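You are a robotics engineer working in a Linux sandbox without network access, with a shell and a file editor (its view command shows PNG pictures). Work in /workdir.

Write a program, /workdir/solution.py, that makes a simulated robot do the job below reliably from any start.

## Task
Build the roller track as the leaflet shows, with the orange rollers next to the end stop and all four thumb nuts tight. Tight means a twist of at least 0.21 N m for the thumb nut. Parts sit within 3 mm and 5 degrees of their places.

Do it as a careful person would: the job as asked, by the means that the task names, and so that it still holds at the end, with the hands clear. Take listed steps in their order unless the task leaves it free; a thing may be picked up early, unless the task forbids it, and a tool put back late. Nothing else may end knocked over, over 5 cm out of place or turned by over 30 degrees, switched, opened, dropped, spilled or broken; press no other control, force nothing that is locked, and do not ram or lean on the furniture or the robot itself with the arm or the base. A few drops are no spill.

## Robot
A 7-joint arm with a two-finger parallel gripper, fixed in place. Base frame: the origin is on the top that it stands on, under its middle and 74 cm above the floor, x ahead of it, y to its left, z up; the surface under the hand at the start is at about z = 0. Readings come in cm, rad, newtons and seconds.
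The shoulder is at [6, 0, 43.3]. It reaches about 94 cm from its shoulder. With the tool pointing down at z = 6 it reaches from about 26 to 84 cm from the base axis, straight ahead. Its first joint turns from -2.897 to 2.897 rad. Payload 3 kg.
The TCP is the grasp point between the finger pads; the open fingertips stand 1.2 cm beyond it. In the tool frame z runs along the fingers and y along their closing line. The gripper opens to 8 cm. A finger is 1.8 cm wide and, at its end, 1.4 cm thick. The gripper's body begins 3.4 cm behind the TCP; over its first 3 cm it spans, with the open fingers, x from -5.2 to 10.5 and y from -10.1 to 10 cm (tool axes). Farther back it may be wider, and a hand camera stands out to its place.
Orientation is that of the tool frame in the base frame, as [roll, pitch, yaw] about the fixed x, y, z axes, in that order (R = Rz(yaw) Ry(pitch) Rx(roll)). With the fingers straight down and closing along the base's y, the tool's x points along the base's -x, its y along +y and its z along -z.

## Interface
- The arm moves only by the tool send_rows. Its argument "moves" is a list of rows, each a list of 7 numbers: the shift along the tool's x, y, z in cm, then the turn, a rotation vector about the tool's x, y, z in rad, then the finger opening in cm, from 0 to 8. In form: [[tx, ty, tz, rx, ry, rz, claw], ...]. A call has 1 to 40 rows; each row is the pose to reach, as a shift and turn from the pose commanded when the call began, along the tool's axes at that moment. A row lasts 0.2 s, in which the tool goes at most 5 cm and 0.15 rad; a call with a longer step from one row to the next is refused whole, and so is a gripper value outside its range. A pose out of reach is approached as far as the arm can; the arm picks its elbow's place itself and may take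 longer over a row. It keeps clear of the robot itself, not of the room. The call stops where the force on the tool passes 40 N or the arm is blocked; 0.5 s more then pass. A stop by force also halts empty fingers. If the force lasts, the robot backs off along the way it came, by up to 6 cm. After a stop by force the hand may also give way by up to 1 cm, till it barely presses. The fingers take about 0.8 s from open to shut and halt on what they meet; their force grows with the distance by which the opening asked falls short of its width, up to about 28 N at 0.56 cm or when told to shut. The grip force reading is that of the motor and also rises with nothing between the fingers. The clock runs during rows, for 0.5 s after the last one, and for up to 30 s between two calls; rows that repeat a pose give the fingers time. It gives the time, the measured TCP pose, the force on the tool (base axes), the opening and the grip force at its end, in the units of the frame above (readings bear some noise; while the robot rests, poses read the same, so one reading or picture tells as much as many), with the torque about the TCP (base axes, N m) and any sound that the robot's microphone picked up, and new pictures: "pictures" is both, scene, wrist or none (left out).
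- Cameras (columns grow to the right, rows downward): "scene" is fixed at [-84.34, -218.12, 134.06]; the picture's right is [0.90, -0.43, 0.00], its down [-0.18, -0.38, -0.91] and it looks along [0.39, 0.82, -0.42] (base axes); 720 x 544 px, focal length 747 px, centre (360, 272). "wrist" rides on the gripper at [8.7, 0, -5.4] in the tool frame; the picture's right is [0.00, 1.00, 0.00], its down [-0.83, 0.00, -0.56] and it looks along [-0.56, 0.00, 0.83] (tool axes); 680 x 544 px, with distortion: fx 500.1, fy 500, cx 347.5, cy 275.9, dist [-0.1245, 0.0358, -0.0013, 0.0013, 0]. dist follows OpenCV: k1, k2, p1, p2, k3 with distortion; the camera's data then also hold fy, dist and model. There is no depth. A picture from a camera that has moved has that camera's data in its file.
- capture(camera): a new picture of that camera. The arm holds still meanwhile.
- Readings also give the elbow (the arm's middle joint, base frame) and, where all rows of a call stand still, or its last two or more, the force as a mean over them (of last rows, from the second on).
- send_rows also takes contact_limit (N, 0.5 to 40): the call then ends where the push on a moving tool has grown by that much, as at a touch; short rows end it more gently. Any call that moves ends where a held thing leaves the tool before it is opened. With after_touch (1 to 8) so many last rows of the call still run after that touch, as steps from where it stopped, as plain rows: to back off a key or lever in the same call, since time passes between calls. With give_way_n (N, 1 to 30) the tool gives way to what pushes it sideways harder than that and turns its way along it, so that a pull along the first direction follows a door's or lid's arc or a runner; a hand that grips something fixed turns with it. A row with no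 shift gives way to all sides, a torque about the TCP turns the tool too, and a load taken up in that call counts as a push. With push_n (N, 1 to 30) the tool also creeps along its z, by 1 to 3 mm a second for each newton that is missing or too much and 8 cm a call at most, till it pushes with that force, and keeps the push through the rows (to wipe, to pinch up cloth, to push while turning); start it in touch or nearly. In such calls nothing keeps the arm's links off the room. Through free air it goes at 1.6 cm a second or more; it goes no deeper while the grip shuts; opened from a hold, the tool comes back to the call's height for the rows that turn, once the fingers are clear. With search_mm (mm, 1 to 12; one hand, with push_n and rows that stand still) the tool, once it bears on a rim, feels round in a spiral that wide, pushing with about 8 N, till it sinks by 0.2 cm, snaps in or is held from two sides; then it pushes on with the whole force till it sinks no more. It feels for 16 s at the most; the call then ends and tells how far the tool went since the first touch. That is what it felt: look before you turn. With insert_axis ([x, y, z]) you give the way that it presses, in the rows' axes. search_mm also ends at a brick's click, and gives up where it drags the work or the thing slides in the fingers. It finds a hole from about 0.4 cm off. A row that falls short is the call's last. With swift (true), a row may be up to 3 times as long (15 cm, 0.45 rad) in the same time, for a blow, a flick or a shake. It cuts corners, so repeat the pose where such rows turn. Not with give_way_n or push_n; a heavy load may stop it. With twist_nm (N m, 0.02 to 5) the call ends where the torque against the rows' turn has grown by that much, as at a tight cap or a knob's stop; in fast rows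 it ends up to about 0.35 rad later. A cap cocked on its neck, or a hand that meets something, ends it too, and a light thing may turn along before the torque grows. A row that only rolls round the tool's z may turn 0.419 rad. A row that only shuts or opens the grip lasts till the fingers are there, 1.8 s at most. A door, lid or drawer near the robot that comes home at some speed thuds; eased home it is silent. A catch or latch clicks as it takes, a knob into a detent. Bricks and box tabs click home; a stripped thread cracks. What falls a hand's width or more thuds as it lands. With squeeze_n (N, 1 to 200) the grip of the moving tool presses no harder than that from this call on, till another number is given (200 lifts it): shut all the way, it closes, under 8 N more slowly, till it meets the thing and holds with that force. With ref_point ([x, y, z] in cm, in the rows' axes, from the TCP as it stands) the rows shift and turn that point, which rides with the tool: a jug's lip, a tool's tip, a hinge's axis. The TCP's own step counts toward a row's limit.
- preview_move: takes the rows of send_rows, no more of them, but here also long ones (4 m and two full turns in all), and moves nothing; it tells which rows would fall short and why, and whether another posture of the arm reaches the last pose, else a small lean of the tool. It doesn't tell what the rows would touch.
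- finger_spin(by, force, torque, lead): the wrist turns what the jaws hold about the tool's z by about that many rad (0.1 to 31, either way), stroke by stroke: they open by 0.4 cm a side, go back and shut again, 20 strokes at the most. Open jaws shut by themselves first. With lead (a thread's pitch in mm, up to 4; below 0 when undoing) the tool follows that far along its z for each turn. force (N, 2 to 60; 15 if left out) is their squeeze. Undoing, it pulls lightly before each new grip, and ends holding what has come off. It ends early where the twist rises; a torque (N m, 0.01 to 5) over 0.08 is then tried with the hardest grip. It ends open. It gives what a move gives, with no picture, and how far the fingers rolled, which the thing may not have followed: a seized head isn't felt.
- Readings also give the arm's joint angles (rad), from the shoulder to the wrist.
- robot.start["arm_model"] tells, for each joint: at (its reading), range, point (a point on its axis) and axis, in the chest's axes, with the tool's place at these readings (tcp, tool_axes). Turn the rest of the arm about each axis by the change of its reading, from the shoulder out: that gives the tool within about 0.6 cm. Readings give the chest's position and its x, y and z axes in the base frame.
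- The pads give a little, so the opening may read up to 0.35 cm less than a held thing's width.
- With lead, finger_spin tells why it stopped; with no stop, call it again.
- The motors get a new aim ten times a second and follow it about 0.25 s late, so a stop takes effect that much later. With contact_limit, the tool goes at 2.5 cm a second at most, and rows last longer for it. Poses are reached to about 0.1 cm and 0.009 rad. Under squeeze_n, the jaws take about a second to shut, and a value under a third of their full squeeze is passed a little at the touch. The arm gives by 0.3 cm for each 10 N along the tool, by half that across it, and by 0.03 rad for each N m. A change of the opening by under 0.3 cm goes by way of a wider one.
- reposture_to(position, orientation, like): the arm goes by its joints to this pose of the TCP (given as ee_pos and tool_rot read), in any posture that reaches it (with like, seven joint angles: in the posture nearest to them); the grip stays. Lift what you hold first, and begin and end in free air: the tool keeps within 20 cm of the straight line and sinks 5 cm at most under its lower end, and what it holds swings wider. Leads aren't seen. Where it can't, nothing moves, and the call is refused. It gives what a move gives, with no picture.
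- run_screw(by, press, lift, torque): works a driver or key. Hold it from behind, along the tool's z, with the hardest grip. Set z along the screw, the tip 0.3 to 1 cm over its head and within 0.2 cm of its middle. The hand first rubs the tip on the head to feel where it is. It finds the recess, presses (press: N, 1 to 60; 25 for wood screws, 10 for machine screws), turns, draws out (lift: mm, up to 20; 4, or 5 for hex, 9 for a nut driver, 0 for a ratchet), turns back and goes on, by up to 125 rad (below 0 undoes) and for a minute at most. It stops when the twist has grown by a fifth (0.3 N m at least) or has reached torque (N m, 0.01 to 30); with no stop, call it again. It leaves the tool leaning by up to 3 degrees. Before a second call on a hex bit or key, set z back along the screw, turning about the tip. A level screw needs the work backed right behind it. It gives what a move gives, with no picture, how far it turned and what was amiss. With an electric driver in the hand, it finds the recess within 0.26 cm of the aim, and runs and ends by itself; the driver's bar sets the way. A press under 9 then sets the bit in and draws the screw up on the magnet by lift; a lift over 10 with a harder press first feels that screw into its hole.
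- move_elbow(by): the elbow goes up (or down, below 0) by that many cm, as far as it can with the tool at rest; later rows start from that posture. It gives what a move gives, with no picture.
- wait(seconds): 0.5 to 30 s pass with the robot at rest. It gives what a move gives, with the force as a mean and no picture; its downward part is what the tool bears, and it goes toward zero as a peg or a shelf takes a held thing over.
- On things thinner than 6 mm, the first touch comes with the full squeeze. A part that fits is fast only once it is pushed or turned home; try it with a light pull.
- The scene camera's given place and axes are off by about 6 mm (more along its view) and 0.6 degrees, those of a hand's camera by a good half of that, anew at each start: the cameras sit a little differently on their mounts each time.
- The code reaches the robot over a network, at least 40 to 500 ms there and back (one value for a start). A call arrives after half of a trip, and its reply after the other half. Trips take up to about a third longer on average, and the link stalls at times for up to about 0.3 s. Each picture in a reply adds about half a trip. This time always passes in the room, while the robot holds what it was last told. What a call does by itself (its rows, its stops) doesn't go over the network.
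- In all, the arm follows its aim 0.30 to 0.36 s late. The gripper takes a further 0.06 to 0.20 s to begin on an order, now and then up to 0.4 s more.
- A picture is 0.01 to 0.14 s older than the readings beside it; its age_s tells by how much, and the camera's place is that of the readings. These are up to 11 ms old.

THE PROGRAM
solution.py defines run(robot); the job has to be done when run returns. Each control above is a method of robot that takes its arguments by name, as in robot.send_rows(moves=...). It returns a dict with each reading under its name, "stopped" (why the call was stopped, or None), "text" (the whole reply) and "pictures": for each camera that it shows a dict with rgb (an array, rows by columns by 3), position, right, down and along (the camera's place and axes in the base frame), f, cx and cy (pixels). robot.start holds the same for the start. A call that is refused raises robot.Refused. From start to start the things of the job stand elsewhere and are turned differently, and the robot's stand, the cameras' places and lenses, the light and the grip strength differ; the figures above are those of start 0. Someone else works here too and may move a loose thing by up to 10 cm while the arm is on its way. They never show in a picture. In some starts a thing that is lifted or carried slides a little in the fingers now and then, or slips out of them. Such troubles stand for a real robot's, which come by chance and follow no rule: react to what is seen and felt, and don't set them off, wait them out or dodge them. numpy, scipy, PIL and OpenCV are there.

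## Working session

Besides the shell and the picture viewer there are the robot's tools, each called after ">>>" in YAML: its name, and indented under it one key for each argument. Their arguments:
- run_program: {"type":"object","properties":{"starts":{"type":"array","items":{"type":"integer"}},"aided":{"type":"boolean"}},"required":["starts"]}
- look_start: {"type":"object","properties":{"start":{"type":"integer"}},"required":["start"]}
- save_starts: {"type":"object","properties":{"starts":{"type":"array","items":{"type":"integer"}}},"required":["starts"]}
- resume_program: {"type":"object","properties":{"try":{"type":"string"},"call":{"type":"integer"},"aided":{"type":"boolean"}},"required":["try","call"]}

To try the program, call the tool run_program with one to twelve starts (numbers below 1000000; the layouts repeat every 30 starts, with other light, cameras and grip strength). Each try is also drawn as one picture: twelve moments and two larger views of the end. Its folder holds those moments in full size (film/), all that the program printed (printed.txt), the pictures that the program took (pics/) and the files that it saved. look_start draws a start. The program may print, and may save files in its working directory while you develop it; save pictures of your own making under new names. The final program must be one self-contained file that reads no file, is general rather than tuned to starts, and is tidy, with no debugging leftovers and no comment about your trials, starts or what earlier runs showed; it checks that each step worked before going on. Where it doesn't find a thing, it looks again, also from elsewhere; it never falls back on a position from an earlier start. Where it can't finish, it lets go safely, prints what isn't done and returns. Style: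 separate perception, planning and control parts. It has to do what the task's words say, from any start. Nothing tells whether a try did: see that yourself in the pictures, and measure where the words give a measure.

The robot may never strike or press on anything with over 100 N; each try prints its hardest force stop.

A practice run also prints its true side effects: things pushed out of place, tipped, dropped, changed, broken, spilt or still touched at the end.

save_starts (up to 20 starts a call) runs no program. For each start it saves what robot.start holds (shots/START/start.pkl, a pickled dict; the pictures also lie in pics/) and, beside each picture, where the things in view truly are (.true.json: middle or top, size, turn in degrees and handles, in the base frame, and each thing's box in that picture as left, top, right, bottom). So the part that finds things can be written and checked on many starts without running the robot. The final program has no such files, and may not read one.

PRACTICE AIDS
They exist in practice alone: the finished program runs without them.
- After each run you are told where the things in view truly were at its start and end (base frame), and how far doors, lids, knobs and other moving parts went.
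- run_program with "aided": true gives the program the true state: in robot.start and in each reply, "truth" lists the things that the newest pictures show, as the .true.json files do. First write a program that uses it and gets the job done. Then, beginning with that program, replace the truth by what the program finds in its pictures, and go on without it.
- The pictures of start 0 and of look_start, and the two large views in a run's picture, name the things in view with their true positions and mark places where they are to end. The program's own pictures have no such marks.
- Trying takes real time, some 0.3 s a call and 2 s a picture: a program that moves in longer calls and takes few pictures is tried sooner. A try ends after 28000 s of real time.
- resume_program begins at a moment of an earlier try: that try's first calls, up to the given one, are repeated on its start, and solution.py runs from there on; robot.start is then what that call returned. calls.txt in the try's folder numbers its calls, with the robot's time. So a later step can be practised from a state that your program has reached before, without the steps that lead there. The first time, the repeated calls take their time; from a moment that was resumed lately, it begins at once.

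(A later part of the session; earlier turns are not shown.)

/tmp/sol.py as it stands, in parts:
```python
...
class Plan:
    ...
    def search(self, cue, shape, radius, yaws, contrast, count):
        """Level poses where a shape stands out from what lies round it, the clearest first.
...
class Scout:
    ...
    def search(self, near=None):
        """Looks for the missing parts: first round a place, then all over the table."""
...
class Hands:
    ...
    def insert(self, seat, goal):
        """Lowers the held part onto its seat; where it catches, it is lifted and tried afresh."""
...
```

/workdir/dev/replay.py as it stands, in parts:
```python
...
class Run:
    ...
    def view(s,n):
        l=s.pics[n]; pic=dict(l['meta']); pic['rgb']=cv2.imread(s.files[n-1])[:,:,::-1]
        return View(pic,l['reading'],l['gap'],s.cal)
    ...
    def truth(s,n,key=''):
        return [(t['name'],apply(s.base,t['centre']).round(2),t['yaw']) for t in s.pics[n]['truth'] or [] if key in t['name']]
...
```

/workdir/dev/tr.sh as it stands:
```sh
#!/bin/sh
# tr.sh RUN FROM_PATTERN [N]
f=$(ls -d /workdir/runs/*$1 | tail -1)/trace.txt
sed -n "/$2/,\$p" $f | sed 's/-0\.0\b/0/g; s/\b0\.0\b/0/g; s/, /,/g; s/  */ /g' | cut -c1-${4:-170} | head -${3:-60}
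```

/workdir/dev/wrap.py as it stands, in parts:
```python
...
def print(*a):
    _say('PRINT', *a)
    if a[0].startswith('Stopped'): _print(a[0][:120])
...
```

>>> run_program:
  starts: [61,62,64,65,66,67,69,72,73,76,78,79]
  aided: true

```text
start 61: the program ran to its end; ended at 997 s after 543 calls; force stops 0; side effects: none; picture: runs/026_start61/film.png
truly, at the start (base frame, cm): steel roller middle [40.5, 69.7, 2.4], turned -90.0 degrees; steel roller middle [40.5, 60.9, 2.4], turned -90.0 degrees; steel roller middle [40.5, 56.3, 2.4], turned -90.0 degrees; steel roller middle [40.5, 52.1, 2.4], turned -90.0 degrees; steel roller middle [40.5, -4.3, 2.4], turned -90.0 degrees; steel roller middle [40.5, -13.1, 2.4], turned -90.0 degrees; steel roller middle [40.5, -17.5, 2.4], turned -90.0 degrees; brake roller middle [40.5, 65.1, 2.4], turned -90.0 degrees; brake roller middle [40.5, -8.9, 2.4], turned -90.0 degrees; red end stop middle [25.5, -9.6, 4.4], turned 0.0 degrees; yellow guide bar middle [16.8, 19.6, 0.9], turned -98.0 degrees; yellow guide bar middle [27.8, 25.6, 0.9], turned -91.0 degrees; thumb nut middle [24.8, 65.9, 0.8], turned 26.0 degrees; thumb nut middle [28.2, 60.4, 0.8], turned 55.0 degrees; thumb nut middle [22.0, 47.6, 0.8], turned -59.0 degrees; track leaflet middle [60.4, 30.0, 13.3], turned -89.0 degrees
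truly, at the end (base frame, cm): steel roller middle [40.1, 42.9, 4.2], turned -90.0 degrees; steel roller middle [40.0, 24.4, 4.2], turned -90.0 degrees; steel roller middle [40.0, 19.8, 4.2], turned -90.0 degrees; steel roller middle [40.0, 15.3, 4.2], turned -90.0 degrees; steel roller middle [40.0, 38.3, 4.2], turned -90.0 degrees; steel roller middle [40.0, 29.1, 4.2], turned -90.0 degrees; steel roller middle [40.0, 33.7, 4.2], turned -90.0 degrees; brake roller middle [40.1, 10.7, 4.2], turned -90.0 degrees; brake roller middle [39.9, 6.0, 4.2], turned 90.0 degrees; red end stop middle [40.1, 2.7, 5.8], turned -90.0 degrees; yellow guide bar middle [31.3, 24.3, 5.9], turned -90.0 degrees; yellow guide bar middle [27.8, 25.6, 0.9], turned -91.0 degrees; thumb nut middle [31.3, 40.5, 8.2], turned 179.0 degrees; thumb nut middle [31.3, 8.3, 8.2], turned -89.0 degrees; thumb nut middle [22.0, 47.6, 0.8], turned -59.0 degrees; track leaflet middle [62.9, 30.0, 13.3], turned -90.0 degrees
built 13, t 997, real 1308, cpu 136

start 62: the program ran to its end; ended at 1344 s after 699 calls; force stops 9, the hardest at 49 N; side effects: none; picture: runs/026_start62/film.png
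truly, at the start (base frame, cm): steel roller middle [40.5, 69.7, 2.4], turned -90.0 degrees; steel roller middle [40.5, 60.9, 2.4], turned -90.0 degrees; steel roller middle [40.5, 56.3, 2.4], turned -90.0 degrees; steel roller middle [40.5, 52.1, 2.4], turned -90.0 degrees; steel roller middle [40.5, -4.3, 2.4], turned -90.0 degrees; steel roller middle [40.5, -13.1, 2.4], turned -90.0 degrees; steel roller middle [40.5, -17.5, 2.4], turned -90.0 degrees; brake roller middle [40.5, 65.1, 2.4], turned -90.0 degrees; brake roller middle [40.5, -8.9, 2.4], turned -90.0 degrees; red end stop middle [25.5, -9.6, 4.4], turned 0.0 degrees; yellow guide bar middle [19.7, 19.7, 0.9], turned -86.0 degrees; yellow guide bar middle [27.7, 21.8, 0.9], turned -92.0 degrees; thumb nut middle [29.7, 75.3, 0.8], turned 91.0 degrees; thumb nut middle [15.8, 55.8, 0.8], turned 95.0 degrees; thumb nut middle [20.6, 54.2, 0.8], turned -5.0 degrees; thumb nut middle [20.6, 47.0, 0.8], turned -34.0 degrees
truly, at the end (base frame, cm): steel roller middle [40.0, 29.0, 4.2], turned -90.0 degrees; steel roller middle [40.0, 42.9, 4.2], turned -90.0 degrees; steel roller middle [39.9, 33.7, 4.2], turned -90.0 degrees; steel roller middle [40.0, 38.2, 4.2], turned -90.0 degrees; brake roller middle [40.0, 6.0, 4.2], turned -90.0 degrees; brake roller middle [40.0, 10.7, 4.2], turned -90.0 degrees; red end stop middle [25.5, -10.0, 4.4], turned 0.0 degrees; yellow guide bar middle [48.7, 24.5, 5.9], turned -90.0 degrees; yellow guide bar middle [31.2, 24.5, 5.9], turned -90.0 degrees; thumb nut middle [31.3, 8.3, 8.2], turned -75.0 degrees; thumb nut middle [48.7, 8.3, 8.2], turned 180.0 degrees; track leaflet middle [63.8, 22.5, 13.3], turned -90.0 degrees
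built 12, t 1344, real 1673, cpu 199

start 64: the program ran to its end; ended at 1811 s after 823 calls; force stops 0; side effects: none; picture: runs/026_start64/film.png
truly, at the start (base frame, cm): steel roller middle [40.5, 44.7, 2.4], turned -90.0 degrees; steel roller middle [40.5, 35.9, 2.4], turned -90.0 degrees; steel roller middle [40.5, 31.4, 2.4], turned -90.0 degrees; steel roller middle [40.5, 27.1, 2.4], turned -90.0 degrees; steel roller middle [40.5, -29.3, 2.4], turned -90.0 degrees; steel roller middle [40.5, -38.1, 2.4], turned -90.0 degrees; steel roller middle [40.5, -42.5, 2.4], turned -90.0 degrees; brake roller middle [40.5, 40.2, 2.4], turned -90.0 degrees; brake roller middle [40.5, -33.8, 2.4], turned -90.0 degrees; red end stop middle [25.5, -34.6, 4.4], turned 0.0 degrees; yellow guide bar middle [19.8, -13.3, 0.9], turned -95.0 degrees; yellow guide bar middle [28.5, 5.3, 0.9], turned -89.0 degrees; thumb nut middle [36.1, 51.5, 0.8], turned -114.0 degrees; thumb nut middle [27.2, 39.9, 0.8], turned 112.0 degrees; thumb nut middle [17.2, 21.7, 0.8], turned 145.0 degrees; thumb nut middle [37.5, 20.7, 0.8], turned 128.0 degrees
truly, at the end (base frame, cm): steel roller middle [40.5, 43.0, 2.4], turned -90.0 degrees; steel roller middle [40.0, 8.7, 4.2], turned -90.0 degrees; steel roller middle [40.0, 4.1, 4.2], turned -90.0 degrees; steel roller middle [40.0, -0.5, 4.2], turned -90.0 degrees; steel roller middle [40.0, 17.9, 4.2], turned -90.0 degrees; steel roller middle [40.0, -5.2, 4.2], turned -90.0 degrees; steel roller middle [39.9, 13.2, 4.2], turned -90.0 degrees; brake roller middle [40.5, 40.2, 2.4], turned -90.0 degrees; brake roller middle [40.0, -14.4, 4.2], turned -90.0 degrees; red end stop middle [28.7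, -26.5, 3.5], turned 47.0 degrees; yellow guide bar middle [18.4, -13.6, 1.1], turned -96.0 degrees; yellow guide bar middle [48.6, -0.7, 5.9], turned -90.0 degrees; thumb nut middle [38.1, 41.2, 4.4], turned -118.0 degrees; thumb nut middle [48.7, 15.5, 8.2], turned -106.0 degrees; thumb nut middle [48.7, -16.7, 8.2], turned -35.0 degrees; track leaflet middle [63.8, -3.9, 13.3], turned -90.0 degrees
built 10, t 1811, real 2464, cpu 516

start 65: the program ran to its end; ended at 1757 s after 944 calls; force stops 0; side effects: none; picture: runs/026_start65/film.png
truly, at the start (base frame, cm): steel roller middle [40.5, 59.7, 2.4], turned -90.0 degrees; steel roller middle [40.5, 50.9, 2.4], turned -90.0 degrees; steel roller middle [40.5, 46.4, 2.4], turned -90.0 degrees; steel roller middle [40.5, 42.1, 2.4], turned -90.0 degrees; steel roller middle [40.5, -14.3, 2.4], turned -90.0 degrees; steel roller middle [40.5, -23.1, 2.4], turned -90.0 degrees; steel roller middle [40.5, -27.5, 2.4], turned -90.0 degrees; brake roller middle [40.5, 55.2, 2.4], turned -90.0 degrees; brake roller middle [40.5, -18.8, 2.4], turned -90.0 degrees; red end stop middle [25.5, -19.6, 4.4], turned 0.0 degrees; yellow guide bar middle [17.6, 24.2, 0.9], turned -85.0 degrees; yellow guide bar middle [25.3, 13.9, 0.9], turned -87.0 degrees; thumb nut middle [19.3, 57.2, 0.8], turned -76.0 degrees; thumb nut middle [26.9, 53.9, 0.8], turned 90.0 degrees; thumb nut middle [25.5, 37.2, 0.8], turned -155.0 degrees
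truly, at the end (base frame, cm): steel roller middle [40.0, 32.9, 4.2], turned -90.0 degrees; steel roller middle [39.9, 23.7, 4.2], turned -90.0 degrees; steel roller middle [40.0, 28.2, 4.2], turned -90.0 degrees; steel roller middle [39.9, 9.8, 4.2], turned -90.0 degrees; steel roller middle [40.9, -10.0, 1.4], turned -94.0 degrees; brake roller middle [40.0, -3.9, 4.2], turned -90.0 degrees; brake roller middle [40.0, 0.7, 4.2], turned -90.0 degrees; red end stop middle [40.1, -7.3, 5.8], turned -90.0 degrees; yellow guide bar middle [48.7, 14.4, 5.9], turned -90.0 degrees; yellow guide bar middle [31.3, 14.3, 5.9], turned -90.0 degrees; thumb nut middle [31.3, -1.7, 8.2], turned 30.0 degrees; thumb nut middle [31.3, 30.5, 8.2], turned 60.0 degrees; track leaflet middle [63.8, 16.5, 13.3], turned -90.0 degrees
built 15, t 1757, real 2221, cpu 330

start 66: the program ran to its end; ended at 2490 s after 1070 calls; force stops 9, the hardest at 40 N; side effects: none; picture: runs/026_start66/film.png
truly, at the start (base frame, cm): steel roller middle [40.5, 49.7, 2.4], turned -90.0 degrees; steel roller middle [40.5, 40.9, 2.4], turned -90.0 degrees; steel roller middle [40.5, 36.3, 2.4], turned -90.0 degrees; steel roller middle [40.5, 32.1, 2.4], turned -90.0 degrees; steel roller middle [40.5, -24.3, 2.4], turned -90.0 degrees; steel roller middle [40.5, -33.1, 2.4], turned -90.0 degrees; steel roller middle [40.5, -37.5, 2.4], turned -90.0 degrees; brake roller middle [40.5, 45.1, 2.4], turned -90.0 degrees; brake roller middle [40.5, -28.9, 2.4], turned -90.0 degrees; red end stop middle [25.5, -29.6, 4.4], turned 0.0 degrees; yellow guide bar middle [16.9, 1.4, 0.9], turned -96.0 degrees; yellow guide bar middle [24.2, 2.1, 0.9], turned -92.0 degrees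; thumb nut middle [21.3, 51.8, 0.8], turned 79.0 degrees; thumb nut middle [23.0, 30.8, 0.8], turned 95.0 degrees; thumb nut middle [28.0, 27.0, 0.8], turned -55.0 degrees
truly, at the end (base frame, cm): steel roller middle [40.0, 18.3, 4.2], turned -90.0 degrees; steel roller middle [40.0, -0.2, 4.2], turned -90.0 degrees; steel roller middle [40.0, 9.0, 4.2], turned -90.0 degrees; steel roller middle [40.0, 4.5, 4.2], turned -90.0 degrees; steel roller middle [40.0, 22.8, 4.2], turned -90.0 degrees; steel roller middle [40.0, -4.7, 4.2], turned -90.0 degrees; steel roller middle [39.9, 13.7, 4.2], turned -90.0 degrees; brake roller middle [39.9, -9.4, 4.2], turned -90.0 degrees; brake roller middle [40.0, -14.0, 4.2], turned -90.0 degrees; red end stop middle [30.0, -28.3, 2.3], turned 0.0 degrees; yellow guide bar middle [48.7, 4.4, 5.9], turned -90.0 degrees; yellow guide bar middle [31.3, 4.4, 5.9], turned -90.0 degrees; thumb nut middle [48.7, 20.5, 8.2], turned 107.0 degrees; thumb nut middle [22.2, 17.7, 1.1], turned 87.0 degrees; thumb nut middle [48.7, -11.7, 8.2], turned 105.0 degrees; thumb nut middle [31.3, 20.5, 8.2], turned 150.0 degrees
built 14, t 2490, real 2795, cpu 497

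start 67: the program ran to its end; ended at 1105 s after 641 calls; force stops 0; side effects: none; picture: runs/026_start67/film.png
truly, at the start (base frame, cm): steel roller middle [40.5, 34.7, 2.4], turned -90.0 degrees; steel roller middle [40.5, 25.9, 2.4], turned -90.0 degrees; steel roller middle [40.5, 21.4, 2.4], turned -90.0 degrees; steel roller middle [40.5, 17.1, 2.4], turned -90.0 degrees; steel roller middle [40.5, -39.3, 2.4], turned -90.0 degrees; steel roller middle [40.5, -48.1, 2.4], turned -90.0 degrees; steel roller middle [40.5, -52.5, 2.4], turned -90.0 degrees; brake roller middle [40.5, 30.2, 2.4], turned -90.0 degrees; brake roller middle [40.5, -43.8, 2.4], turned -90.0 degrees; red end stop middle [25.5, -44.6, 4.4], turned 0.0 degrees; yellow guide bar middle [17.7, -4.6, 0.9], turned -89.0 degrees; yellow guide bar middle [23.8, -14.2, 0.9], turned -87.0 degrees; thumb nut middle [19.8, 26.4, 0.8], turned 41.0 degrees; thumb nut middle [25.1, 26.7, 0.8], turned -176.0 degrees; thumb nut middle [37.3, 9.9, 0.8], turned -173.0 degrees; track leaflet middle [61.4, -8.7, 13.3], turned -92.0 degrees
truly, at the end (base frame, cm): steel roller middle [39.9, 3.3, 4.2], turned -90.0 degrees; steel roller middle [40.1, -5.9, 4.2], turned -90.0 degrees; steel roller middle [40.1, -10.5, 4.2], turned -90.0 degrees; steel roller middle [39.9, -15.1, 4.2], turned -90.0 degrees; steel roller middle [39.9, 7.9, 4.2], turned -90.0 degrees; steel roller middle [40.0, -19.7, 4.2], turned -90.0 degrees; steel roller middle [40.0, -1.3, 4.2], turned -90.0 degrees; brake roller middle [40.0, -28.9, 4.2], turned -90.0 degrees; brake roller middle [40.0, -24.3, 4.2], turned -90.0 degrees; red end stop middle [39.9, -36.0, 3.8], turned 89.0 degrees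; yellow guide bar middle [48.7, -10.6, 5.9], turned -90.0 degrees; yellow guide bar middle [31.3, -10.5, 5.9], turned -90.0 degrees; thumb nut middle [48.7, -26.7, 8.2], turned -103.0 degrees; thumb nut middle [31.3, -26.7, 8.2], turned -46.0 degrees; thumb nut middle [31.3, 5.5, 8.2], turned 42.0 degrees; track leaflet middle [63.6, -8.5, 13.3], turned -90.0 degrees
built 15, t 1104, real 1477, cpu 160

start 69: the program ran to its end; ended at 1437 s after 751 calls; force stops 8, the hardest at 52 N; side effects: none; picture: runs/026_start69/film.png
truly, at the start (base frame, cm): steel roller middle [40.5, 44.7, 2.4], turned -90.0 degrees; steel roller middle [40.5, 35.9, 2.4], turned -90.0 degrees; steel roller middle [40.5, 31.4, 2.4], turned -90.0 degrees; steel roller middle [40.5, 27.1, 2.4], turned -90.0 degrees; steel roller middle [40.5, -29.3, 2.4], turned -90.0 degrees; steel roller middle [40.5, -38.1, 2.4], turned -90.0 degrees; steel roller middle [40.5, -42.5, 2.4], turned -90.0 degrees; brake roller middle [40.5, 40.2, 2.4], turned -90.0 degrees; brake roller middle [40.5, -33.8, 2.4], turned -90.0 degrees; red end stop middle [25.5, -34.6, 4.4], turned 0.0 degrees; yellow guide bar middle [18.7, 2.0, 0.9], turned -99.0 degrees; yellow guide bar middle [26.2, -4.3, 0.9], turned -91.0 degrees; thumb nut middle [16.7, 42.4, 0.8], turned 161.0 degrees; thumb nut middle [27.8, 25.4, 0.8], turned 112.0 degrees; thumb nut middle [45.8, 10.7, 0.8], turned -76.0 degrees; track leaflet middle [60.1, 1.2, 13.3], turned -89.0 degrees
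truly, at the end (base frame, cm): steel roller middle [41.2, 29.2, 4.0], turned -90.0 degrees; steel roller middle [40.1, 8.7, 4.2], turned -90.0 degrees; steel roller middle [40.6, 31.5, 2.4], turned -90.0 degrees; steel roller middle [40.6, 26.9, 2.4], turned -90.0 degrees; steel roller middle [40.0, 17.8, 4.2], turned -90.0 degrees; steel roller middle [40.1, 4.0, 4.2], turned -90.0 degrees; steel roller middle [39.9, 13.3, 4.2], turned -90.0 degrees; brake roller middle [40.5, 40.1, 2.4], turned -90.0 degrees; brake roller middle [40.0, -14.4, 4.2], turned -90.0 degrees; red end stop middle [40.1, -22.3, 5.8], turned -90.0 degrees; yellow guide bar middle [48.7, -0.5, 5.9], turned 90.0 degrees; yellow guide bar middle [31.4, -0.5, 5.9], turned -90.0 degrees; thumb nut middle [48.7, 15.5, 8.2], turned 43.0 degrees; thumb nut middle [48.7, -16.7, 8.2], turned -84.0 degrees; thumb nut middle [31.3, 15.5, 8.2], turned -50.0 degrees; thumb nut middle [28.4, 18.4, 1.3], turned 179.0 degrees
built 11, t 1437, real 1859, cpu 259

start 72: the program ran to its end; ended at 2606 s after 1374 calls; force stops 0; side effects: none; picture: runs/026_start72/film.png
truly, at the start (base frame, cm): steel roller middle [70.8, 13.5, 2.4], turned -135.0 degrees; steel roller middle [64.6, 7.3, 2.4], turned -135.0 degrees; steel roller middle [61.4, 4.1, 2.4], turned -135.0 degrees; steel roller middle [58.4, 1.1, 2.4], turned -135.0 degrees; steel roller middle [18.5, -38.8, 2.4], turned -135.0 degrees; steel roller middle [12.3, -45.0, 2.4], turned -135.0 degrees; steel roller middle [9.2, -48.1, 2.4], turned -135.0 degrees; brake roller middle [67.6, 10.3, 2.4], turned -135.0 degrees; brake roller middle [15.3, -42.0, 2.4], turned -135.0 degrees; red end stop middle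 [4.2, -31.9, 4.4], turned -45.0 degrees; yellow guide bar middle [17.6, -5.8, 0.9], turned -138.0 degrees; yellow guide bar middle [26.1, -5.8, 0.9], turned -134.0 degrees; thumb nut middle [57.1, 16.9, 0.8], turned 26.0 degrees; thumb nut middle [49.4, 11.8, 0.8], turned 16.0 degrees; thumb nut middle [41.5, 2.3, 0.8], turned 20.0 degrees; track leaflet middle [48.6, -37.8, 13.3], turned -135.0 degrees
truly, at the end (base frame, cm): steel roller middle [48.1, -8.3, 4.2], turned -135.0 degrees; steel roller middle [49.9, -6.8, 5.7], turned -135.0 degrees; steel roller middle [41.7, -14.9, 4.2], turned -135.0 degrees; steel roller middle [38.4, -18.0, 4.2], turned -135.0 degrees; steel roller middle [51.5, -5.1, 4.2], turned 45.0 degrees; steel roller middle [35.2, -21.4, 4.2], turned -135.0 degrees; steel roller middle [45.0, -11.7, 4.2], turned 45.0 degrees; brake roller middle [67.6, 10.4, 2.4], turned -135.0 degrees; brake roller middle [28.7, -27.9, 4.2], turned -135.0 degrees; red end stop middle [23.1, -33.5, 5.8], turned 45.0 degrees; yellow guide bar middle [43.6, -23.6, 7.2], turned -136.0 degrees; yellow guide bar middle [47.5, -27.1, 0.9], turned -136.0 degrees; thumb nut middle [57.1, 16.9, 0.8], turned 26.0 degrees; thumb nut middle [49.4, 11.8, 0.8], turned 16.0 degrees; thumb nut middle [41.5, 2.3, 0.8], turned 20.0 degrees
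built 8, t 2606, real 3544, cpu 625

start 73: the program ran to its end; ended at 2339 s after 1179 calls; force stops 8, the hardest at 47 N; side effects: none; picture: runs/026_start73/film.png
truly, at the start (base frame, cm): steel roller middle [40.5, 59.7, 2.4], turned -90.0 degrees; steel roller middle [40.5, 50.9, 2.4], turned -90.0 degrees; steel roller middle [40.5, 46.4, 2.4], turned -90.0 degrees; steel roller middle [40.5, 42.1, 2.4], turned -90.0 degrees; steel roller middle [40.5, -14.3, 2.4], turned -90.0 degrees; steel roller middle [40.5, -23.1, 2.4], turned -90.0 degrees; steel roller middle [40.5, -27.5, 2.4], turned -90.0 degrees; brake roller middle [40.5, 55.2, 2.4], turned -90.0 degrees; brake roller middle [40.5, -18.8, 2.4], turned -90.0 degrees; red end stop middle [25.5, -19.6, 4.4], turned 0.0 degrees; yellow guide bar middle [17.6, 18.6, 0.9], turned -93.0 degrees; yellow guide bar middle [26.4, 11.7, 0.9], turned -83.0 degrees; thumb nut middle [27.5, 61.0, 0.8], turned 139.0 degrees; thumb nut middle [17.6, 43.5, 0.8], turned 74.0 degrees; thumb nut middle [35.2, 34.4, 0.8], turned -91.0 degrees; thumb nut middle [25.3, 38.9, 0.8], turned -179.0 degrees
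truly, at the end (base frame, cm): steel roller middle [40.6, 53.0, 4.0], turned -90.0 degrees; steel roller middle [40.6, 50.7, 2.4], turned -90.0 degrees; steel roller middle [39.9, 19.1, 4.2], turned -90.0 degrees; steel roller middle [40.1, 23.7, 4.2], turned -90.0 degrees; steel roller middle [40.0, 32.9, 4.2], turned -90.0 degrees; steel roller middle [40.0, 14.5, 4.2], turned -90.0 degrees; steel roller middle [40.0, 28.3, 4.2], turned -90.0 degrees; brake roller middle [40.6, 55.3, 2.4], turned -90.0 degrees; brake roller middle [40.1, 0.6, 4.2], turned -90.0 degrees; red end stop middle [40.0, -7.3, 5.8], turned -90.0 degrees; yellow guide bar middle [48.7, 14.4, 5.9], turned -90.0 degrees; yellow guide bar middle [31.3, 14.3, 5.9], turned -90.0 degrees; thumb nut middle [48.7, -1.7, 8.2], turned -19.0 degrees; thumb nut middle [48.7, 30.5, 8.2], turned -76.0 degrees; thumb nut middle [35.2, 34.4, 0.8], turned -91.0 degrees; thumb nut middle [31.3, 30.5, 8.2], turned 89.0 degrees
built 12, t 2339, real 3121, cpu 718

start 76: the program ran to its end; ended at 1451 s after 892 calls; force stops 0; side effects: none; picture: runs/026_start76/film.png
truly, at the start (base frame, cm): steel roller middle [77.9, 20.6, 2.4], turned -135.0 degrees; steel roller middle [71.7, 14.4, 2.4], turned -135.0 degrees; steel roller middle [68.5, 11.2, 2.4], turned -135.0 degrees; steel roller middle [65.5, 8.2, 2.4], turned -135.0 degrees; steel roller middle [25.6, -31.7, 2.4], turned -135.0 degrees; steel roller middle [19.3, -37.9, 2.4], turned -135.0 degrees; steel roller middle [16.2, -41.0, 2.4], turned -135.0 degrees; brake roller middle [74.7, 17.4, 2.4], turned -135.0 degrees; brake roller middle [22.4, -34.9, 2.4], turned -135.0 degrees; red end stop middle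 [11.2, -24.8, 4.4], turned -45.0 degrees; yellow guide bar middle [29.1, 6.7, 0.9], turned -123.0 degrees; yellow guide bar middle [38.6, -0.4, 0.9], turned -132.0 degrees; thumb nut middle [80.0, 26.5, 0.8], turned 102.0 degrees; thumb nut middle [59.6, 31.9, 0.8], turned 18.0 degrees; thumb nut middle [59.1, 22.5, 0.8], turned -138.0 degrees; thumb nut middle [48.9, 20.4, 0.8], turned 55.0 degrees
truly, at the end (base frame, cm): steel roller middle [58.7, 1.9, 4.2], turned -135.0 degrees; steel roller middle [39.0, -17.5, 4.2], turned -135.0 degrees; steel roller middle [48.8, -7.7, 4.2], turned -135.0 degrees; steel roller middle [52.0, -4.4, 4.2], turned -135.0 degrees; brake roller middle [32.5, -24.0, 4.2], turned -135.0 degrees; brake roller middle [35.8, -20.7, 4.2], turned -135.0 degrees; red end stop middle [30.2, -26.4, 5.8], turned 45.0 degrees; yellow guide bar middle [51.7, -17.1, 5.9], turned -135.0 degrees; yellow guide bar middle [39.3, -4.8, 5.9], turned -135.0 degrees; thumb nut middle [50.8, 6.5, 8.2], turned -41.0 degrees; thumb nut middle [28.0, -16.3, 8.2], turned -165.0 degrees; thumb nut middle [40.3, -28.6, 8.2], turned -134.0 degrees; track leaflet middle [60.7, -29.6, 13.3], turned -135.0 degrees
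built 16, t 1451, real 1879, cpu 240

start 78: the program ran to its end; ended at 1256 s after 775 calls; force stops 1, the hardest at 40 N; side effects: none; picture: runs/026_start78/film.png
truly, at the start (base frame, cm): steel roller middle [77.9, 20.6, 2.4], turned -135.0 degrees; steel roller middle [71.7, 14.4, 2.4], turned -135.0 degrees; steel roller middle [68.5, 11.2, 2.4], turned -135.0 degrees; steel roller middle [65.5, 8.2, 2.4], turned -135.0 degrees; steel roller middle [25.6, -31.7, 2.4], turned -135.0 degrees; steel roller middle [19.3, -37.9, 2.4], turned -135.0 degrees; steel roller middle [16.2, -41.0, 2.4], turned -135.0 degrees; brake roller middle [74.7, 17.4, 2.4], turned -135.0 degrees; brake roller middle [22.4, -34.9, 2.4], turned -135.0 degrees; red end stop middle [11.2, -24.8, 4.4], turned -45.0 degrees; yellow guide bar middle [29.4, 6.7, 0.9], turned -145.0 degrees; yellow guide bar middle [35.5, 0.3, 0.9], turned -133.0 degrees; thumb nut middle [68.2, 29.7, 0.8], turned 9.0 degrees; thumb nut middle [55.9, 27.7, 0.8], turned 26.0 degrees; thumb nut middle [61.4, 21.2, 0.8], turned 146.0 degrees; thumb nut middle [51.7, 17.3, 0.8], turned -29.0 degrees
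truly, at the end (base frame, cm): steel roller middle [58.6, 2.0, 4.2], turned -135.0 degrees; steel roller middle [45.6, -11.0, 4.2], turned -135.0 degrees; steel roller middle [48.9, -7.8, 4.2], turned -135.0 degrees; steel roller middle [63.3, 6.2, 1.4], turned 46.0 degrees; steel roller middle [55.3, -1.2, 4.2], turned -135.0 degrees; steel roller middle [42.3, -14.2, 4.2], turned -135.0 degrees; steel roller middle [52.1, -4.6, 4.2], turned -135.0 degrees; brake roller middle [35.7, -20.8, 4.2], turned -135.0 degrees; brake roller middle [32.4, -24.0, 4.2], turned -135.0 degrees; red end stop middle [30.2, -26.4, 5.8], turned 45.0 degrees; yellow guide bar middle [39.3, -5.0, 5.9], turned -135.0 degrees; yellow guide bar middle [51.7, -17.1, 5.9], turned -135.0 degrees; thumb nut middle [40.3, -28.6, 8.2], turned -146.0 degrees; thumb nut middle [63.1, -5.8, 8.2], turned -121.0 degrees; thumb nut middle [28.0, -16.3, 8.2], turned 13.0 degrees; thumb nut middle [50.8, 6.5, 8.2], turned 158.0 degrees
built 15, t 1256, real 1587, cpu 166

start 79: the program ran to its end; ended at 1013 s after 591 calls; force stops 0; side effects: none; picture: runs/026_start79/film.png
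truly, at the start (base frame, cm): steel roller middle [40.5, 59.7, 2.4], turned -90.0 degrees; steel roller middle [40.5, 50.9, 2.4], turned -90.0 degrees; steel roller middle [40.5, 46.4, 2.4], turned -90.0 degrees; steel roller middle [40.5, 42.1, 2.4], turned -90.0 degrees; steel roller middle [40.5, -14.3, 2.4], turned -90.0 degrees; steel roller middle [40.5, -23.1, 2.4], turned -90.0 degrees; steel roller middle [40.5, -27.5, 2.4], turned -90.0 degrees; brake roller middle [40.5, 55.2, 2.4], turned -90.0 degrees; brake roller middle [40.5, -18.8, 2.4], turned -90.0 degrees; red end stop middle [25.5, -19.6, 4.4], turned 0.0 degrees; yellow guide bar middle [17.6, 12.6, 0.9], turned -87.0 degrees; yellow guide bar middle [27.8, 12.7, 0.9], turned -89.0 degrees; thumb nut middle [19.5, 53.0, 0.8], turned -53.0 degrees; thumb nut middle [17.3, 44.8, 0.8], turned 90.0 degrees; thumb nut middle [13.5, 39.0, 0.8], turned 0.0 degrees; thumb nut middle [38.7, 29.6, 0.9], turned 37.0 degrees
truly, at the end (base frame, cm): steel roller middle [39.9, 32.8, 4.2], turned -90.0 degrees; steel roller middle [40.1, 9.9, 4.2], turned -90.0 degrees; steel roller middle [39.9, 19.1, 4.2], turned -90.0 degrees; steel roller middle [40.0, 14.5, 4.2], turned -90.0 degrees; steel roller middle [39.9, 28.3, 4.2], turned -90.0 degrees; steel roller middle [40.0, 5.2, 4.2], turned -90.0 degrees; steel roller middle [40.0, 23.7, 4.2], turned -90.0 degrees; brake roller middle [40.1, -3.9, 4.2], turned -90.0 degrees; brake roller middle [40.0, 0.7, 4.2], turned -90.0 degrees; red end stop middle [40.1, -7.3, 5.8], turned -90.0 degrees; yellow guide bar middle [28.5, 13.2, 2.7], turned -88.0 degrees; yellow guide bar middle [27.8, 12.7, 0.9], turned -89.0 degrees; thumb nut middle [19.5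, 53.0, 0.8], turned -53.0 degrees; thumb nut middle [17.3, 44.8, 0.8], turned 90.0 degrees; thumb nut middle [13.5, 39.0, 0.8], turned 0.0 degrees; thumb nut middle [25.9, 40.4, 0.8], turned 22.0 degrees
built 10, t 1012, real 1586, cpu 251
```

```bash
cd /workdir; for d in runs/026_*; do echo "== $d: drops $(grep -c ' DROP' $d/trace.txt)"; grep "GIVE UP\|Traceback\|Error" $d/trace.txt | sed 's/.*GIVE UP//' | tr '\n' ';' | cut -c1-300; echo; grep '!!' $d/trace.txt | grep -v Slipped | sed 's/.*!! //' | sort | uniq -c | sort -rn | head -5; done
```

```text
== runs/026_start61: drops 7
 guide bar on the far rail;

      1 _advance Trouble the hand cannot get at any guide bar
== runs/026_start62: drops 7
 steel roller in notch 5; steel roller in notch 6; steel roller in notch 7; end stop in its slot;

     11 settle OutOfReach the arm does not reach a pose
      3 _advance Trouble the hand cannot get at any steel roller
      2 take OutOfReach the arm does not reach a pose
      2 move OutOfReach the arm does not reach a pose
      1 no clear way
== runs/026_start64: drops 11
 steel roller in notch 7; orange roller in notch 9; end stop in its slot;: not seen; guide bar on the near rail;

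      1 _advance Trouble the hand cannot get at any steel roller
      1 _advance Trouble the hand cannot get at any orange roller
      1 _advance Trouble the hand cannot get at any end stop
== runs/026_start65: drops 15
 steel roller in notch 7;

      1 take Trouble the end stop has moved
      1 move OutOfReach the arm does not reach a pose
      1 _advance Trouble the hand cannot get at any steel roller
== runs/026_start66: drops 12
 end stop in its slot; thumb nut on the right near stud;

      1 move OutOfReach the arm does not reach a pose
      1 _advance Trouble the hand cannot get at any thumb nut
== runs/026_start67: drops 5
 end stop in its slot;

      1 move OutOfReach the arm does not reach a pose
      1 insert Trouble the end stop has slid too far in the fingers
      1 _advance Trouble the hand cannot get at any end stop
== runs/026_start69: drops 7
 steel roller in notch 5; steel roller in notch 6; steel roller in notch 7; orange roller in notch 9; thumb nut on the right near stud;

      7 settle OutOfReach the arm does not reach a pose
      5 move OutOfReach the arm does not reach a pose
      2 take OutOfReach the arm does not reach a pose
      2 _advance Trouble the hand cannot get at any steel roller
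      1 take Lost the thumb nut is not where it was
== runs/026_start72: drops 7
 steel roller in notch 7; orange roller in notch 9; guide bar on the far rail; guide bar on the near rail;

     10 insert Trouble the guide bar does not go onto its seat
      6 no clear way
      3 take Lost the steel roller is not where it was
      1 _advance Trouble the hand cannot get at any steel roller
      1 _advance Trouble the hand cannot get at any orange roller
== runs/026_start73: drops 5
 steel roller in notch 6; steel roller in notch 7; orange roller in notch 9; thumb nut on the right near stud;

     11 settle OutOfReach the arm does not reach a pose
      5 take Lost the orange roller is not where it was
      3 take OutOfReach the arm does not reach a pose
      3 move OutOfReach the arm does not reach a pose
      2 _advance Trouble the hand cannot get at any steel roller
== runs/026_start76: drops 9

      2 take Trouble the thumb nut has moved
      1 take Lost the thumb nut is not where it was
      1 swing OutOfReach the arm does not reach a pose
== runs/026_start78: drops 10
 steel roller in notch 7;

      1 move OutOfReach the arm does not reach a pose
      1 _advance Trouble the hand cannot get at any steel roller
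== runs/026_start79: drops 9
 guide bar on the far rail; guide bar on the near rail;

      2 move OutOfReach the arm does not reach a pose
      2 _advance Trouble the hand cannot get at any guide bar
      1 take Trouble the thumb nut has moved
```

```bash
cd /workdir; cat > dev/drops.py <<'E'
"""each drop: where it was let go, and what was added next (with the truth)"""
import sys,glob,re
for f in sorted(glob.glob('/workdir/runs/'+sys.argv[1]+'/trace.txt')):
    L=open(f).read().split('\n'); out=[]
    for i,l in enumerate(L):
        if 'Slipped' in l and sys.argv[2] in l:
            tk=[x for x in L[:i] if ' take ' in x][-1]; o=re.search(r'\[[-\d., ]*\]',tk[tk.index('take'):]).group(0)
            lg=[x for x in L[i:i+3] if 'let go' in x]; ad=[x for x in L[i:i+40] if ' add ' in x]
            R=lambda s:'(%s)'%','.join('%.1f'%float(v) for v in s.strip('[]').split(','))
            a=ad[0][ad[0].index('add')+4:] if ad else ''
            m=re.search(r'\[[-\d., ]*\]',a); e=re.search(r'err (\[.*?\])',a)
            out.append('%s %s>%s%s%s'%(l[1:5].strip(),R(lg[0][lg[0].index('at')+3:]) if lg else '',R(m.group(0)) if m else None,' tilt' if 'tilt' in a else '',' ERR' if not e or max(abs(float(v)) for v in e.group(1).strip('[]').split(','))>.35 else ''))
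    print(f.split('/')[-2][-2:],' | '.join(out))
E
python dev/drops.py '026*' roller
```

```text
61 176 (0.2,-6.1,9.2)>(0.1,-12.8,5.3) tilt | 376 (0.5,27.6,5.7)>(0.6,27.6,2.3) | 422 (0.3,17.2,9.3)>(0.8,25.7,2.2) | 569 (0.5,-33.4,7.2)>(0.6,-33.1,2.4) | 613 (-0.0,-18.4,7.2)>(0.1,-18.7,4.8) tilt
62 144 (0.4,-28.6,9.2)>(0.5,-28.8,2.3) | 189 (-0.1,27.1,7.2)>(13.9,12.3,2.4) ERR | 407 (0.3,17.3,9.3)>(0.4,23.1,5.9) tilt | 480 (0.0,4.5,9.2)>(0.0,6.0,5.3) tilt
64 315 (0.4,36.9,9.3)>(0.5,43.5,2.4) | 445 (0.5,32.0,9.2)>(0.5,32.0,2.3) | 493 (0.4,32.0,9.3)>(0.6,32.0,2.4) | 542 (0.5,27.5,9.2)>(0.5,27.6,2.3) | 620 (0.5,27.5,9.3)>(0.4,27.7,2.4)
65 128 (0.2,-6.3,9.6)>(0.1,17.2,1.2) ERR | 190 (0.6,45.3,7.2)>(0.5,45.6,2.5) | 267 (0.6,-16.6,9.2)>(1.1,-22.5,3.9) tilt | 339 (1.2,-22.3,7.0)>(1.0,-22.7,3.8) tilt | 412 (0.7,-22.7,10.9)>(0.1,-13.9,4.1) | 518 (0.7,36.2,9.2)>(0.7,36.4,2.4) | 718 (0.5,40.8,5.2)>(0.5,40.8,2.4) | 773 (0.7,-33.3,9.2)>(0.7,-33.3,2.4)
66 140 (0.5,-13.3,9.2)>(0.2,-19.9,5.3) tilt | 254 (0.7,45.3,9.4)>(0.7,45.2,2.4) | 512 (0.5,-37.6,9.1)>(0.6,-37.6,2.3) | 644 (0.4,-33.0,5.5)>(0.5,-33.2,2.4) | 695 (0.1,-21.6,7.4)>(0.2,-25.5,1.8) ERR
67 173 (0.4,-11.2,9.1)>(0.3,-17.5,5.2) tilt | 524 (0.8,40.5,9.1)>(0.6,40.7,2.4) | 568 (0.8,40.6,9.3)>(0.5,40.8,2.4)
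69 174 (0.4,-18.2,9.3)>(0.3,-24.4,1.3) tilt | 272 (0.1,22.3,9.2)>(0.2,44.0,2.4) tilt ERR | 692 (0.4,-33.3,9.2)>(0.5,-33.2,2.4)
72 116 (0.4,-8.6,9.2)>(0.5,-14.3,5.8) tilt | 175 (-0.1,15.0,9.2)>(0.1,9.8,4.8) tilt | 261 (0.6,45.3,9.3)>(0.6,45.1,2.4) | 339 (0.2,-26.1,9.2)>(0.2,-27.6,2.1) | 381 (0.2,-9.1,9.4)>(0.0,-16.4,5.3) | 477 (0.1,10.6,9.1)>(1.1,26.6,5.8) tilt ERR
73 159 (0.2,31.8,7.2)>(12.8,17.0,2.4) ERR | 261 (0.5,-42.0,5.7)>(0.5,-42.0,2.3) | 370 (0.8,27.6,5.6)>(0.8,27.6,2.4)
76 150 (0.6,-28.8,9.2)>(0.6,-28.8,2.3) | 191 (0.7,-28.7,5.6)>(0.8,-28.8,2.3) | 298 (0.6,36.3,5.5)>(0.6,36.5,2.3) | 348 (0.9,36.5,4.5)>(0.7,36.5,2.3) | 440 (0.7,27.4,9.2)>(0.6,27.5,2.3)
78 185 (0.5,-42.1,9.3)>(0.5,-41.9,2.4) | 234 (0.8,-42.1,4.5)>(0.6,-41.9,2.3) | 283 (0.6,-42.1,4.6)>(0.5,-42.0,2.3) | 362 (0.4,32.0,9.2)>(0.3,32.0,2.3) | 413 (0.5,27.4,9.2)>(0.5,27.6,2.3) | 455 (0.2,19.5,9.4)>(0.3,24.8,1.3) | 593 (0.4,-37.5,9.3)>(0.4,-37.7,2.4) | 710 (0.1,-18.3,7.6)>(0.1,-19.6,5.3)
79 217 (0.2,-28.6,4.7)>(0.6,-28.7,2.3) | 252 (0.7,45.4,5.4)>(0.6,45.2,2.3) | 294 (0.6,-28.6,9.6)>(0.6,-28.8,2.3) | 476 (0.6,27.7,9.1)>(0.6,27.6,2.3) | 516 (0.8,27.9,4.5)>(0.6,27.7,2.3) | 695 (0.5,40.8,5.3)>(0.5,40.8,2.4) | 741 (0.5,40.6,9.2)>(0.4,40.8,2.3)
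```

```bash
cd /workdir; for p in "62 189" "73 159" "69 272" "72 477" "64 315"; do set -- $p; echo "== $1"; sh dev/tr.sh 026_start$1 "^\[ $2 .*Slipped" 9 190 | grep -v "steer\|INSPECT\|swing off"; done; python - <<'E'
import sys; sys.path.insert(0,'dev')
from replay import *
ims=[]
for s,t in ((62,189),(73,159),(69,272),(72,477),(64,315),(78,455)):
    R=Run('026_start%d'%s); sn=[x for x in R.snaps if x['tag']=='search' and x['t']>=t][0]; n=sn['pics']+1
    print(s,n,[(a[:5],p.tolist()) for a,p,_ in R.truth(n,'roller') if p[1]>12])
    ims.append(cv2.resize(R.view(n).rgb.astype(np.uint8)[:,:,::-1],None,fx=.75,fy=.75))
cv2.imwrite('/tmp/o.png',np.vstack([np.hstack(ims[:3]),np.hstack(ims[3:])]))
E
```

```text
== 62
[ 189 c82] !! move Slipped the steel roller slipped out of the fingers
[ 189 c82] PRINT Trouble with the steel roller in notch 1: the steel roller slipped out of the fingers.
[ 189 c82] let go at [-0.06,27.08,7.22]
[ 192 c84] search ['steel roller'] [0.18,27.01,13.19]
[ 201 c91] add steel r [13.93,12.33,2.35] y1.59 s0.65 err [13.43,-15.37,0.19]
[ 201 c91] ADVANCE steel roller in notch 1
[ 201 c91] take steel r [0.47,-28.75,2.31] y-0.00 s0.80 grip [0,-0.1,-0.1,0,0,-3.14] 3.1 -> steel roller in notch 1
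[ 238 c94] again True p28 d [-0.05,0.02,0.06,0,0] s0.92 err [0.03,-0.04,0.21]
== 73
[ 159 c64] !! move Slipped the steel roller slipped out of the fingers
[ 159 c64] PRINT Trouble with the steel roller in notch 1: the steel roller slipped out of the fingers.
[ 159 c64] let go at [0.23,31.83,7.22]
[ 162 c66] search ['steel roller'] [0.35,31.77,13.29]
[ 170 c73] add steel r [12.83,17.0,2.36] y1.53 s0.60 err [12.28,-10.67,0.14]
[ 170 c73] ADVANCE steel roller in notch 1
[ 170 c73] take steel r [0.51,-28.76,2.34] y0.00 s0.76 grip [0,-0.1,-0.1,0,0,-3.14] 3.1 -> steel roller in notch 1
[ 206 c76] again True p29 d [-0.01,0,0.04,0,0] s0.92 err [-0.02,-0.02,0.14]
== 69
[ 272 c122] !! move Slipped the steel roller slipped out of the fingers
[ 272 c122] PRINT Trouble with the steel roller in notch 2: the steel roller slipped out of the fingers.
[ 272 c122] let go at [0.11,22.28,9.22]
[ 276 c124] search ['steel roller'] [0.14,22.29,15.2]
[ 334 c145] add steel r [0.21,44.02,2.36] y-0.03 s0.66 tilt [0.06,0] err [-0.32,7.56,0.14]
[ 374 c151] ADVANCE steel roller in notch 2
[ 374 c151] take steel r [0.52,-41.92,2.34] y-0.00 s0.70 grip [0,0.1,-0.35,0,0,-3.14] 3.1 -> steel roller in notch 2
== 72
[ 477 c256] !! move Slipped the steel roller slipped out of the fingers
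[ 477 c256] PRINT Trouble with the steel roller in notch 4: the steel roller slipped out of the fingers.
[ 477 c256] let go at [0.06,10.58,9.08]
[ 480 c258] search ['steel roller'] [0.1,10.66,15.23]
[ 487 c265] add steel r [1.12,26.58,5.75] y0.04 s0.58 tilt [0.07,0] err [0.62,-1.12,3.5]
[ 524 c271] ADVANCE steel roller in notch 4
[ 524 c271] take steel r [1.12,26.58,5.75] y0.04 s0.58 tilt [0.07,0] grip [0,0,-0.35,0,0,-3.14] 4.6 -> steel roller in notch 4
[ 528 c274] again False p75 d [0,0,0,0,0] s0.22 err [0.62,-1.12,3.5]
== 64
[ 315 c137] !! move Slipped the steel roller slipped out of the fingers
[ 315 c137] PRINT Trouble with the steel roller in notch 2: the steel roller slipped out of the fingers.
[ 315 c137] let go at [0.36,36.88,9.29]
[ 318 c139] search ['steel roller'] [0.38,36.92,15.27]
[ 327 c146] add steel r [0.49,43.52,2.4] y-0.00 s0.74 err [0.01,-0.08,0.17]
[ 344 c152] ADVANCE steel roller in notch 2
[ 344 c152] take steel r [0.5,-41.9,2.34] y0.00 s0.68 grip [0,0.1,-0.35,0,0,-3.14] 3.1 -> steel roller in notch 2
[ 351 c155] again True p45 d [-0.03,-0.04,0.02,0,0] s0.91 err [0.04,-0.04,0.13]
62 25 [('steel', [0.4, 34.2, 3.77]), ('steel', [0.51, 36.5, 2.17]), ('steel', [0.5, 31.9, 2.17]), ('steel', [0.5, 27.7, 2.17]), ('brake', [0.51, 40.7, 2.17])]
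73 26 [('steel', [0.25, 38.56, 3.93]), ('steel', [0.55, 36.36, 2.23]), ('steel', [0.55, 31.96, 2.23]), ('steel', [0.55, 27.66, 2.23]), ('brake', [0.56, 40.76, 2.23])]
69 37 [('steel', [0.53, 29.76, 3.82]), ('steel', [0.53, 36.46, 2.22]), ('steel', [0.53, 32.06, 2.22]), ('steel', [0.53, 27.46, 2.22]), ('steel', [0.02, 18.36, 4.02]), ('brake', [0.53, 40.76, 2.22])]
72 69 [('steel', [-0.14, 13.77, 4.05]), ('steel', [-0.07, 16.1, 5.55]), ('steel', [0.49, 31.94, 2.25]), ('steel', [0.49, 27.7, 2.25]), ('steel', [0.0, 18.44, 4.05]), ('brake', [0.42, 40.78, 2.25])]
64 39 [('steel', [0.48, 43.6, 2.23]), ('steel', [0.48, 36.5, 2.23]), ('steel', [0.47, 32.0, 2.23]), ('steel', [0.47, 27.7, 2.23]), ('steel', [-0.03, 18.5, 4.03]), ('brake', [0.48, 40.8, 2.23])]
78 70 [('steel', [0.02, 18.45, 4.03]), ('steel', [0.51, 36.48, 2.23]), ('steel', [0.3, 32.03, 2.23]), ('steel', [0.37, 24.74, 1.23]), ('steel', [-0.05, 13.85, 4.03]), ('brake', [0.51, 40.72, 2.23])]
```

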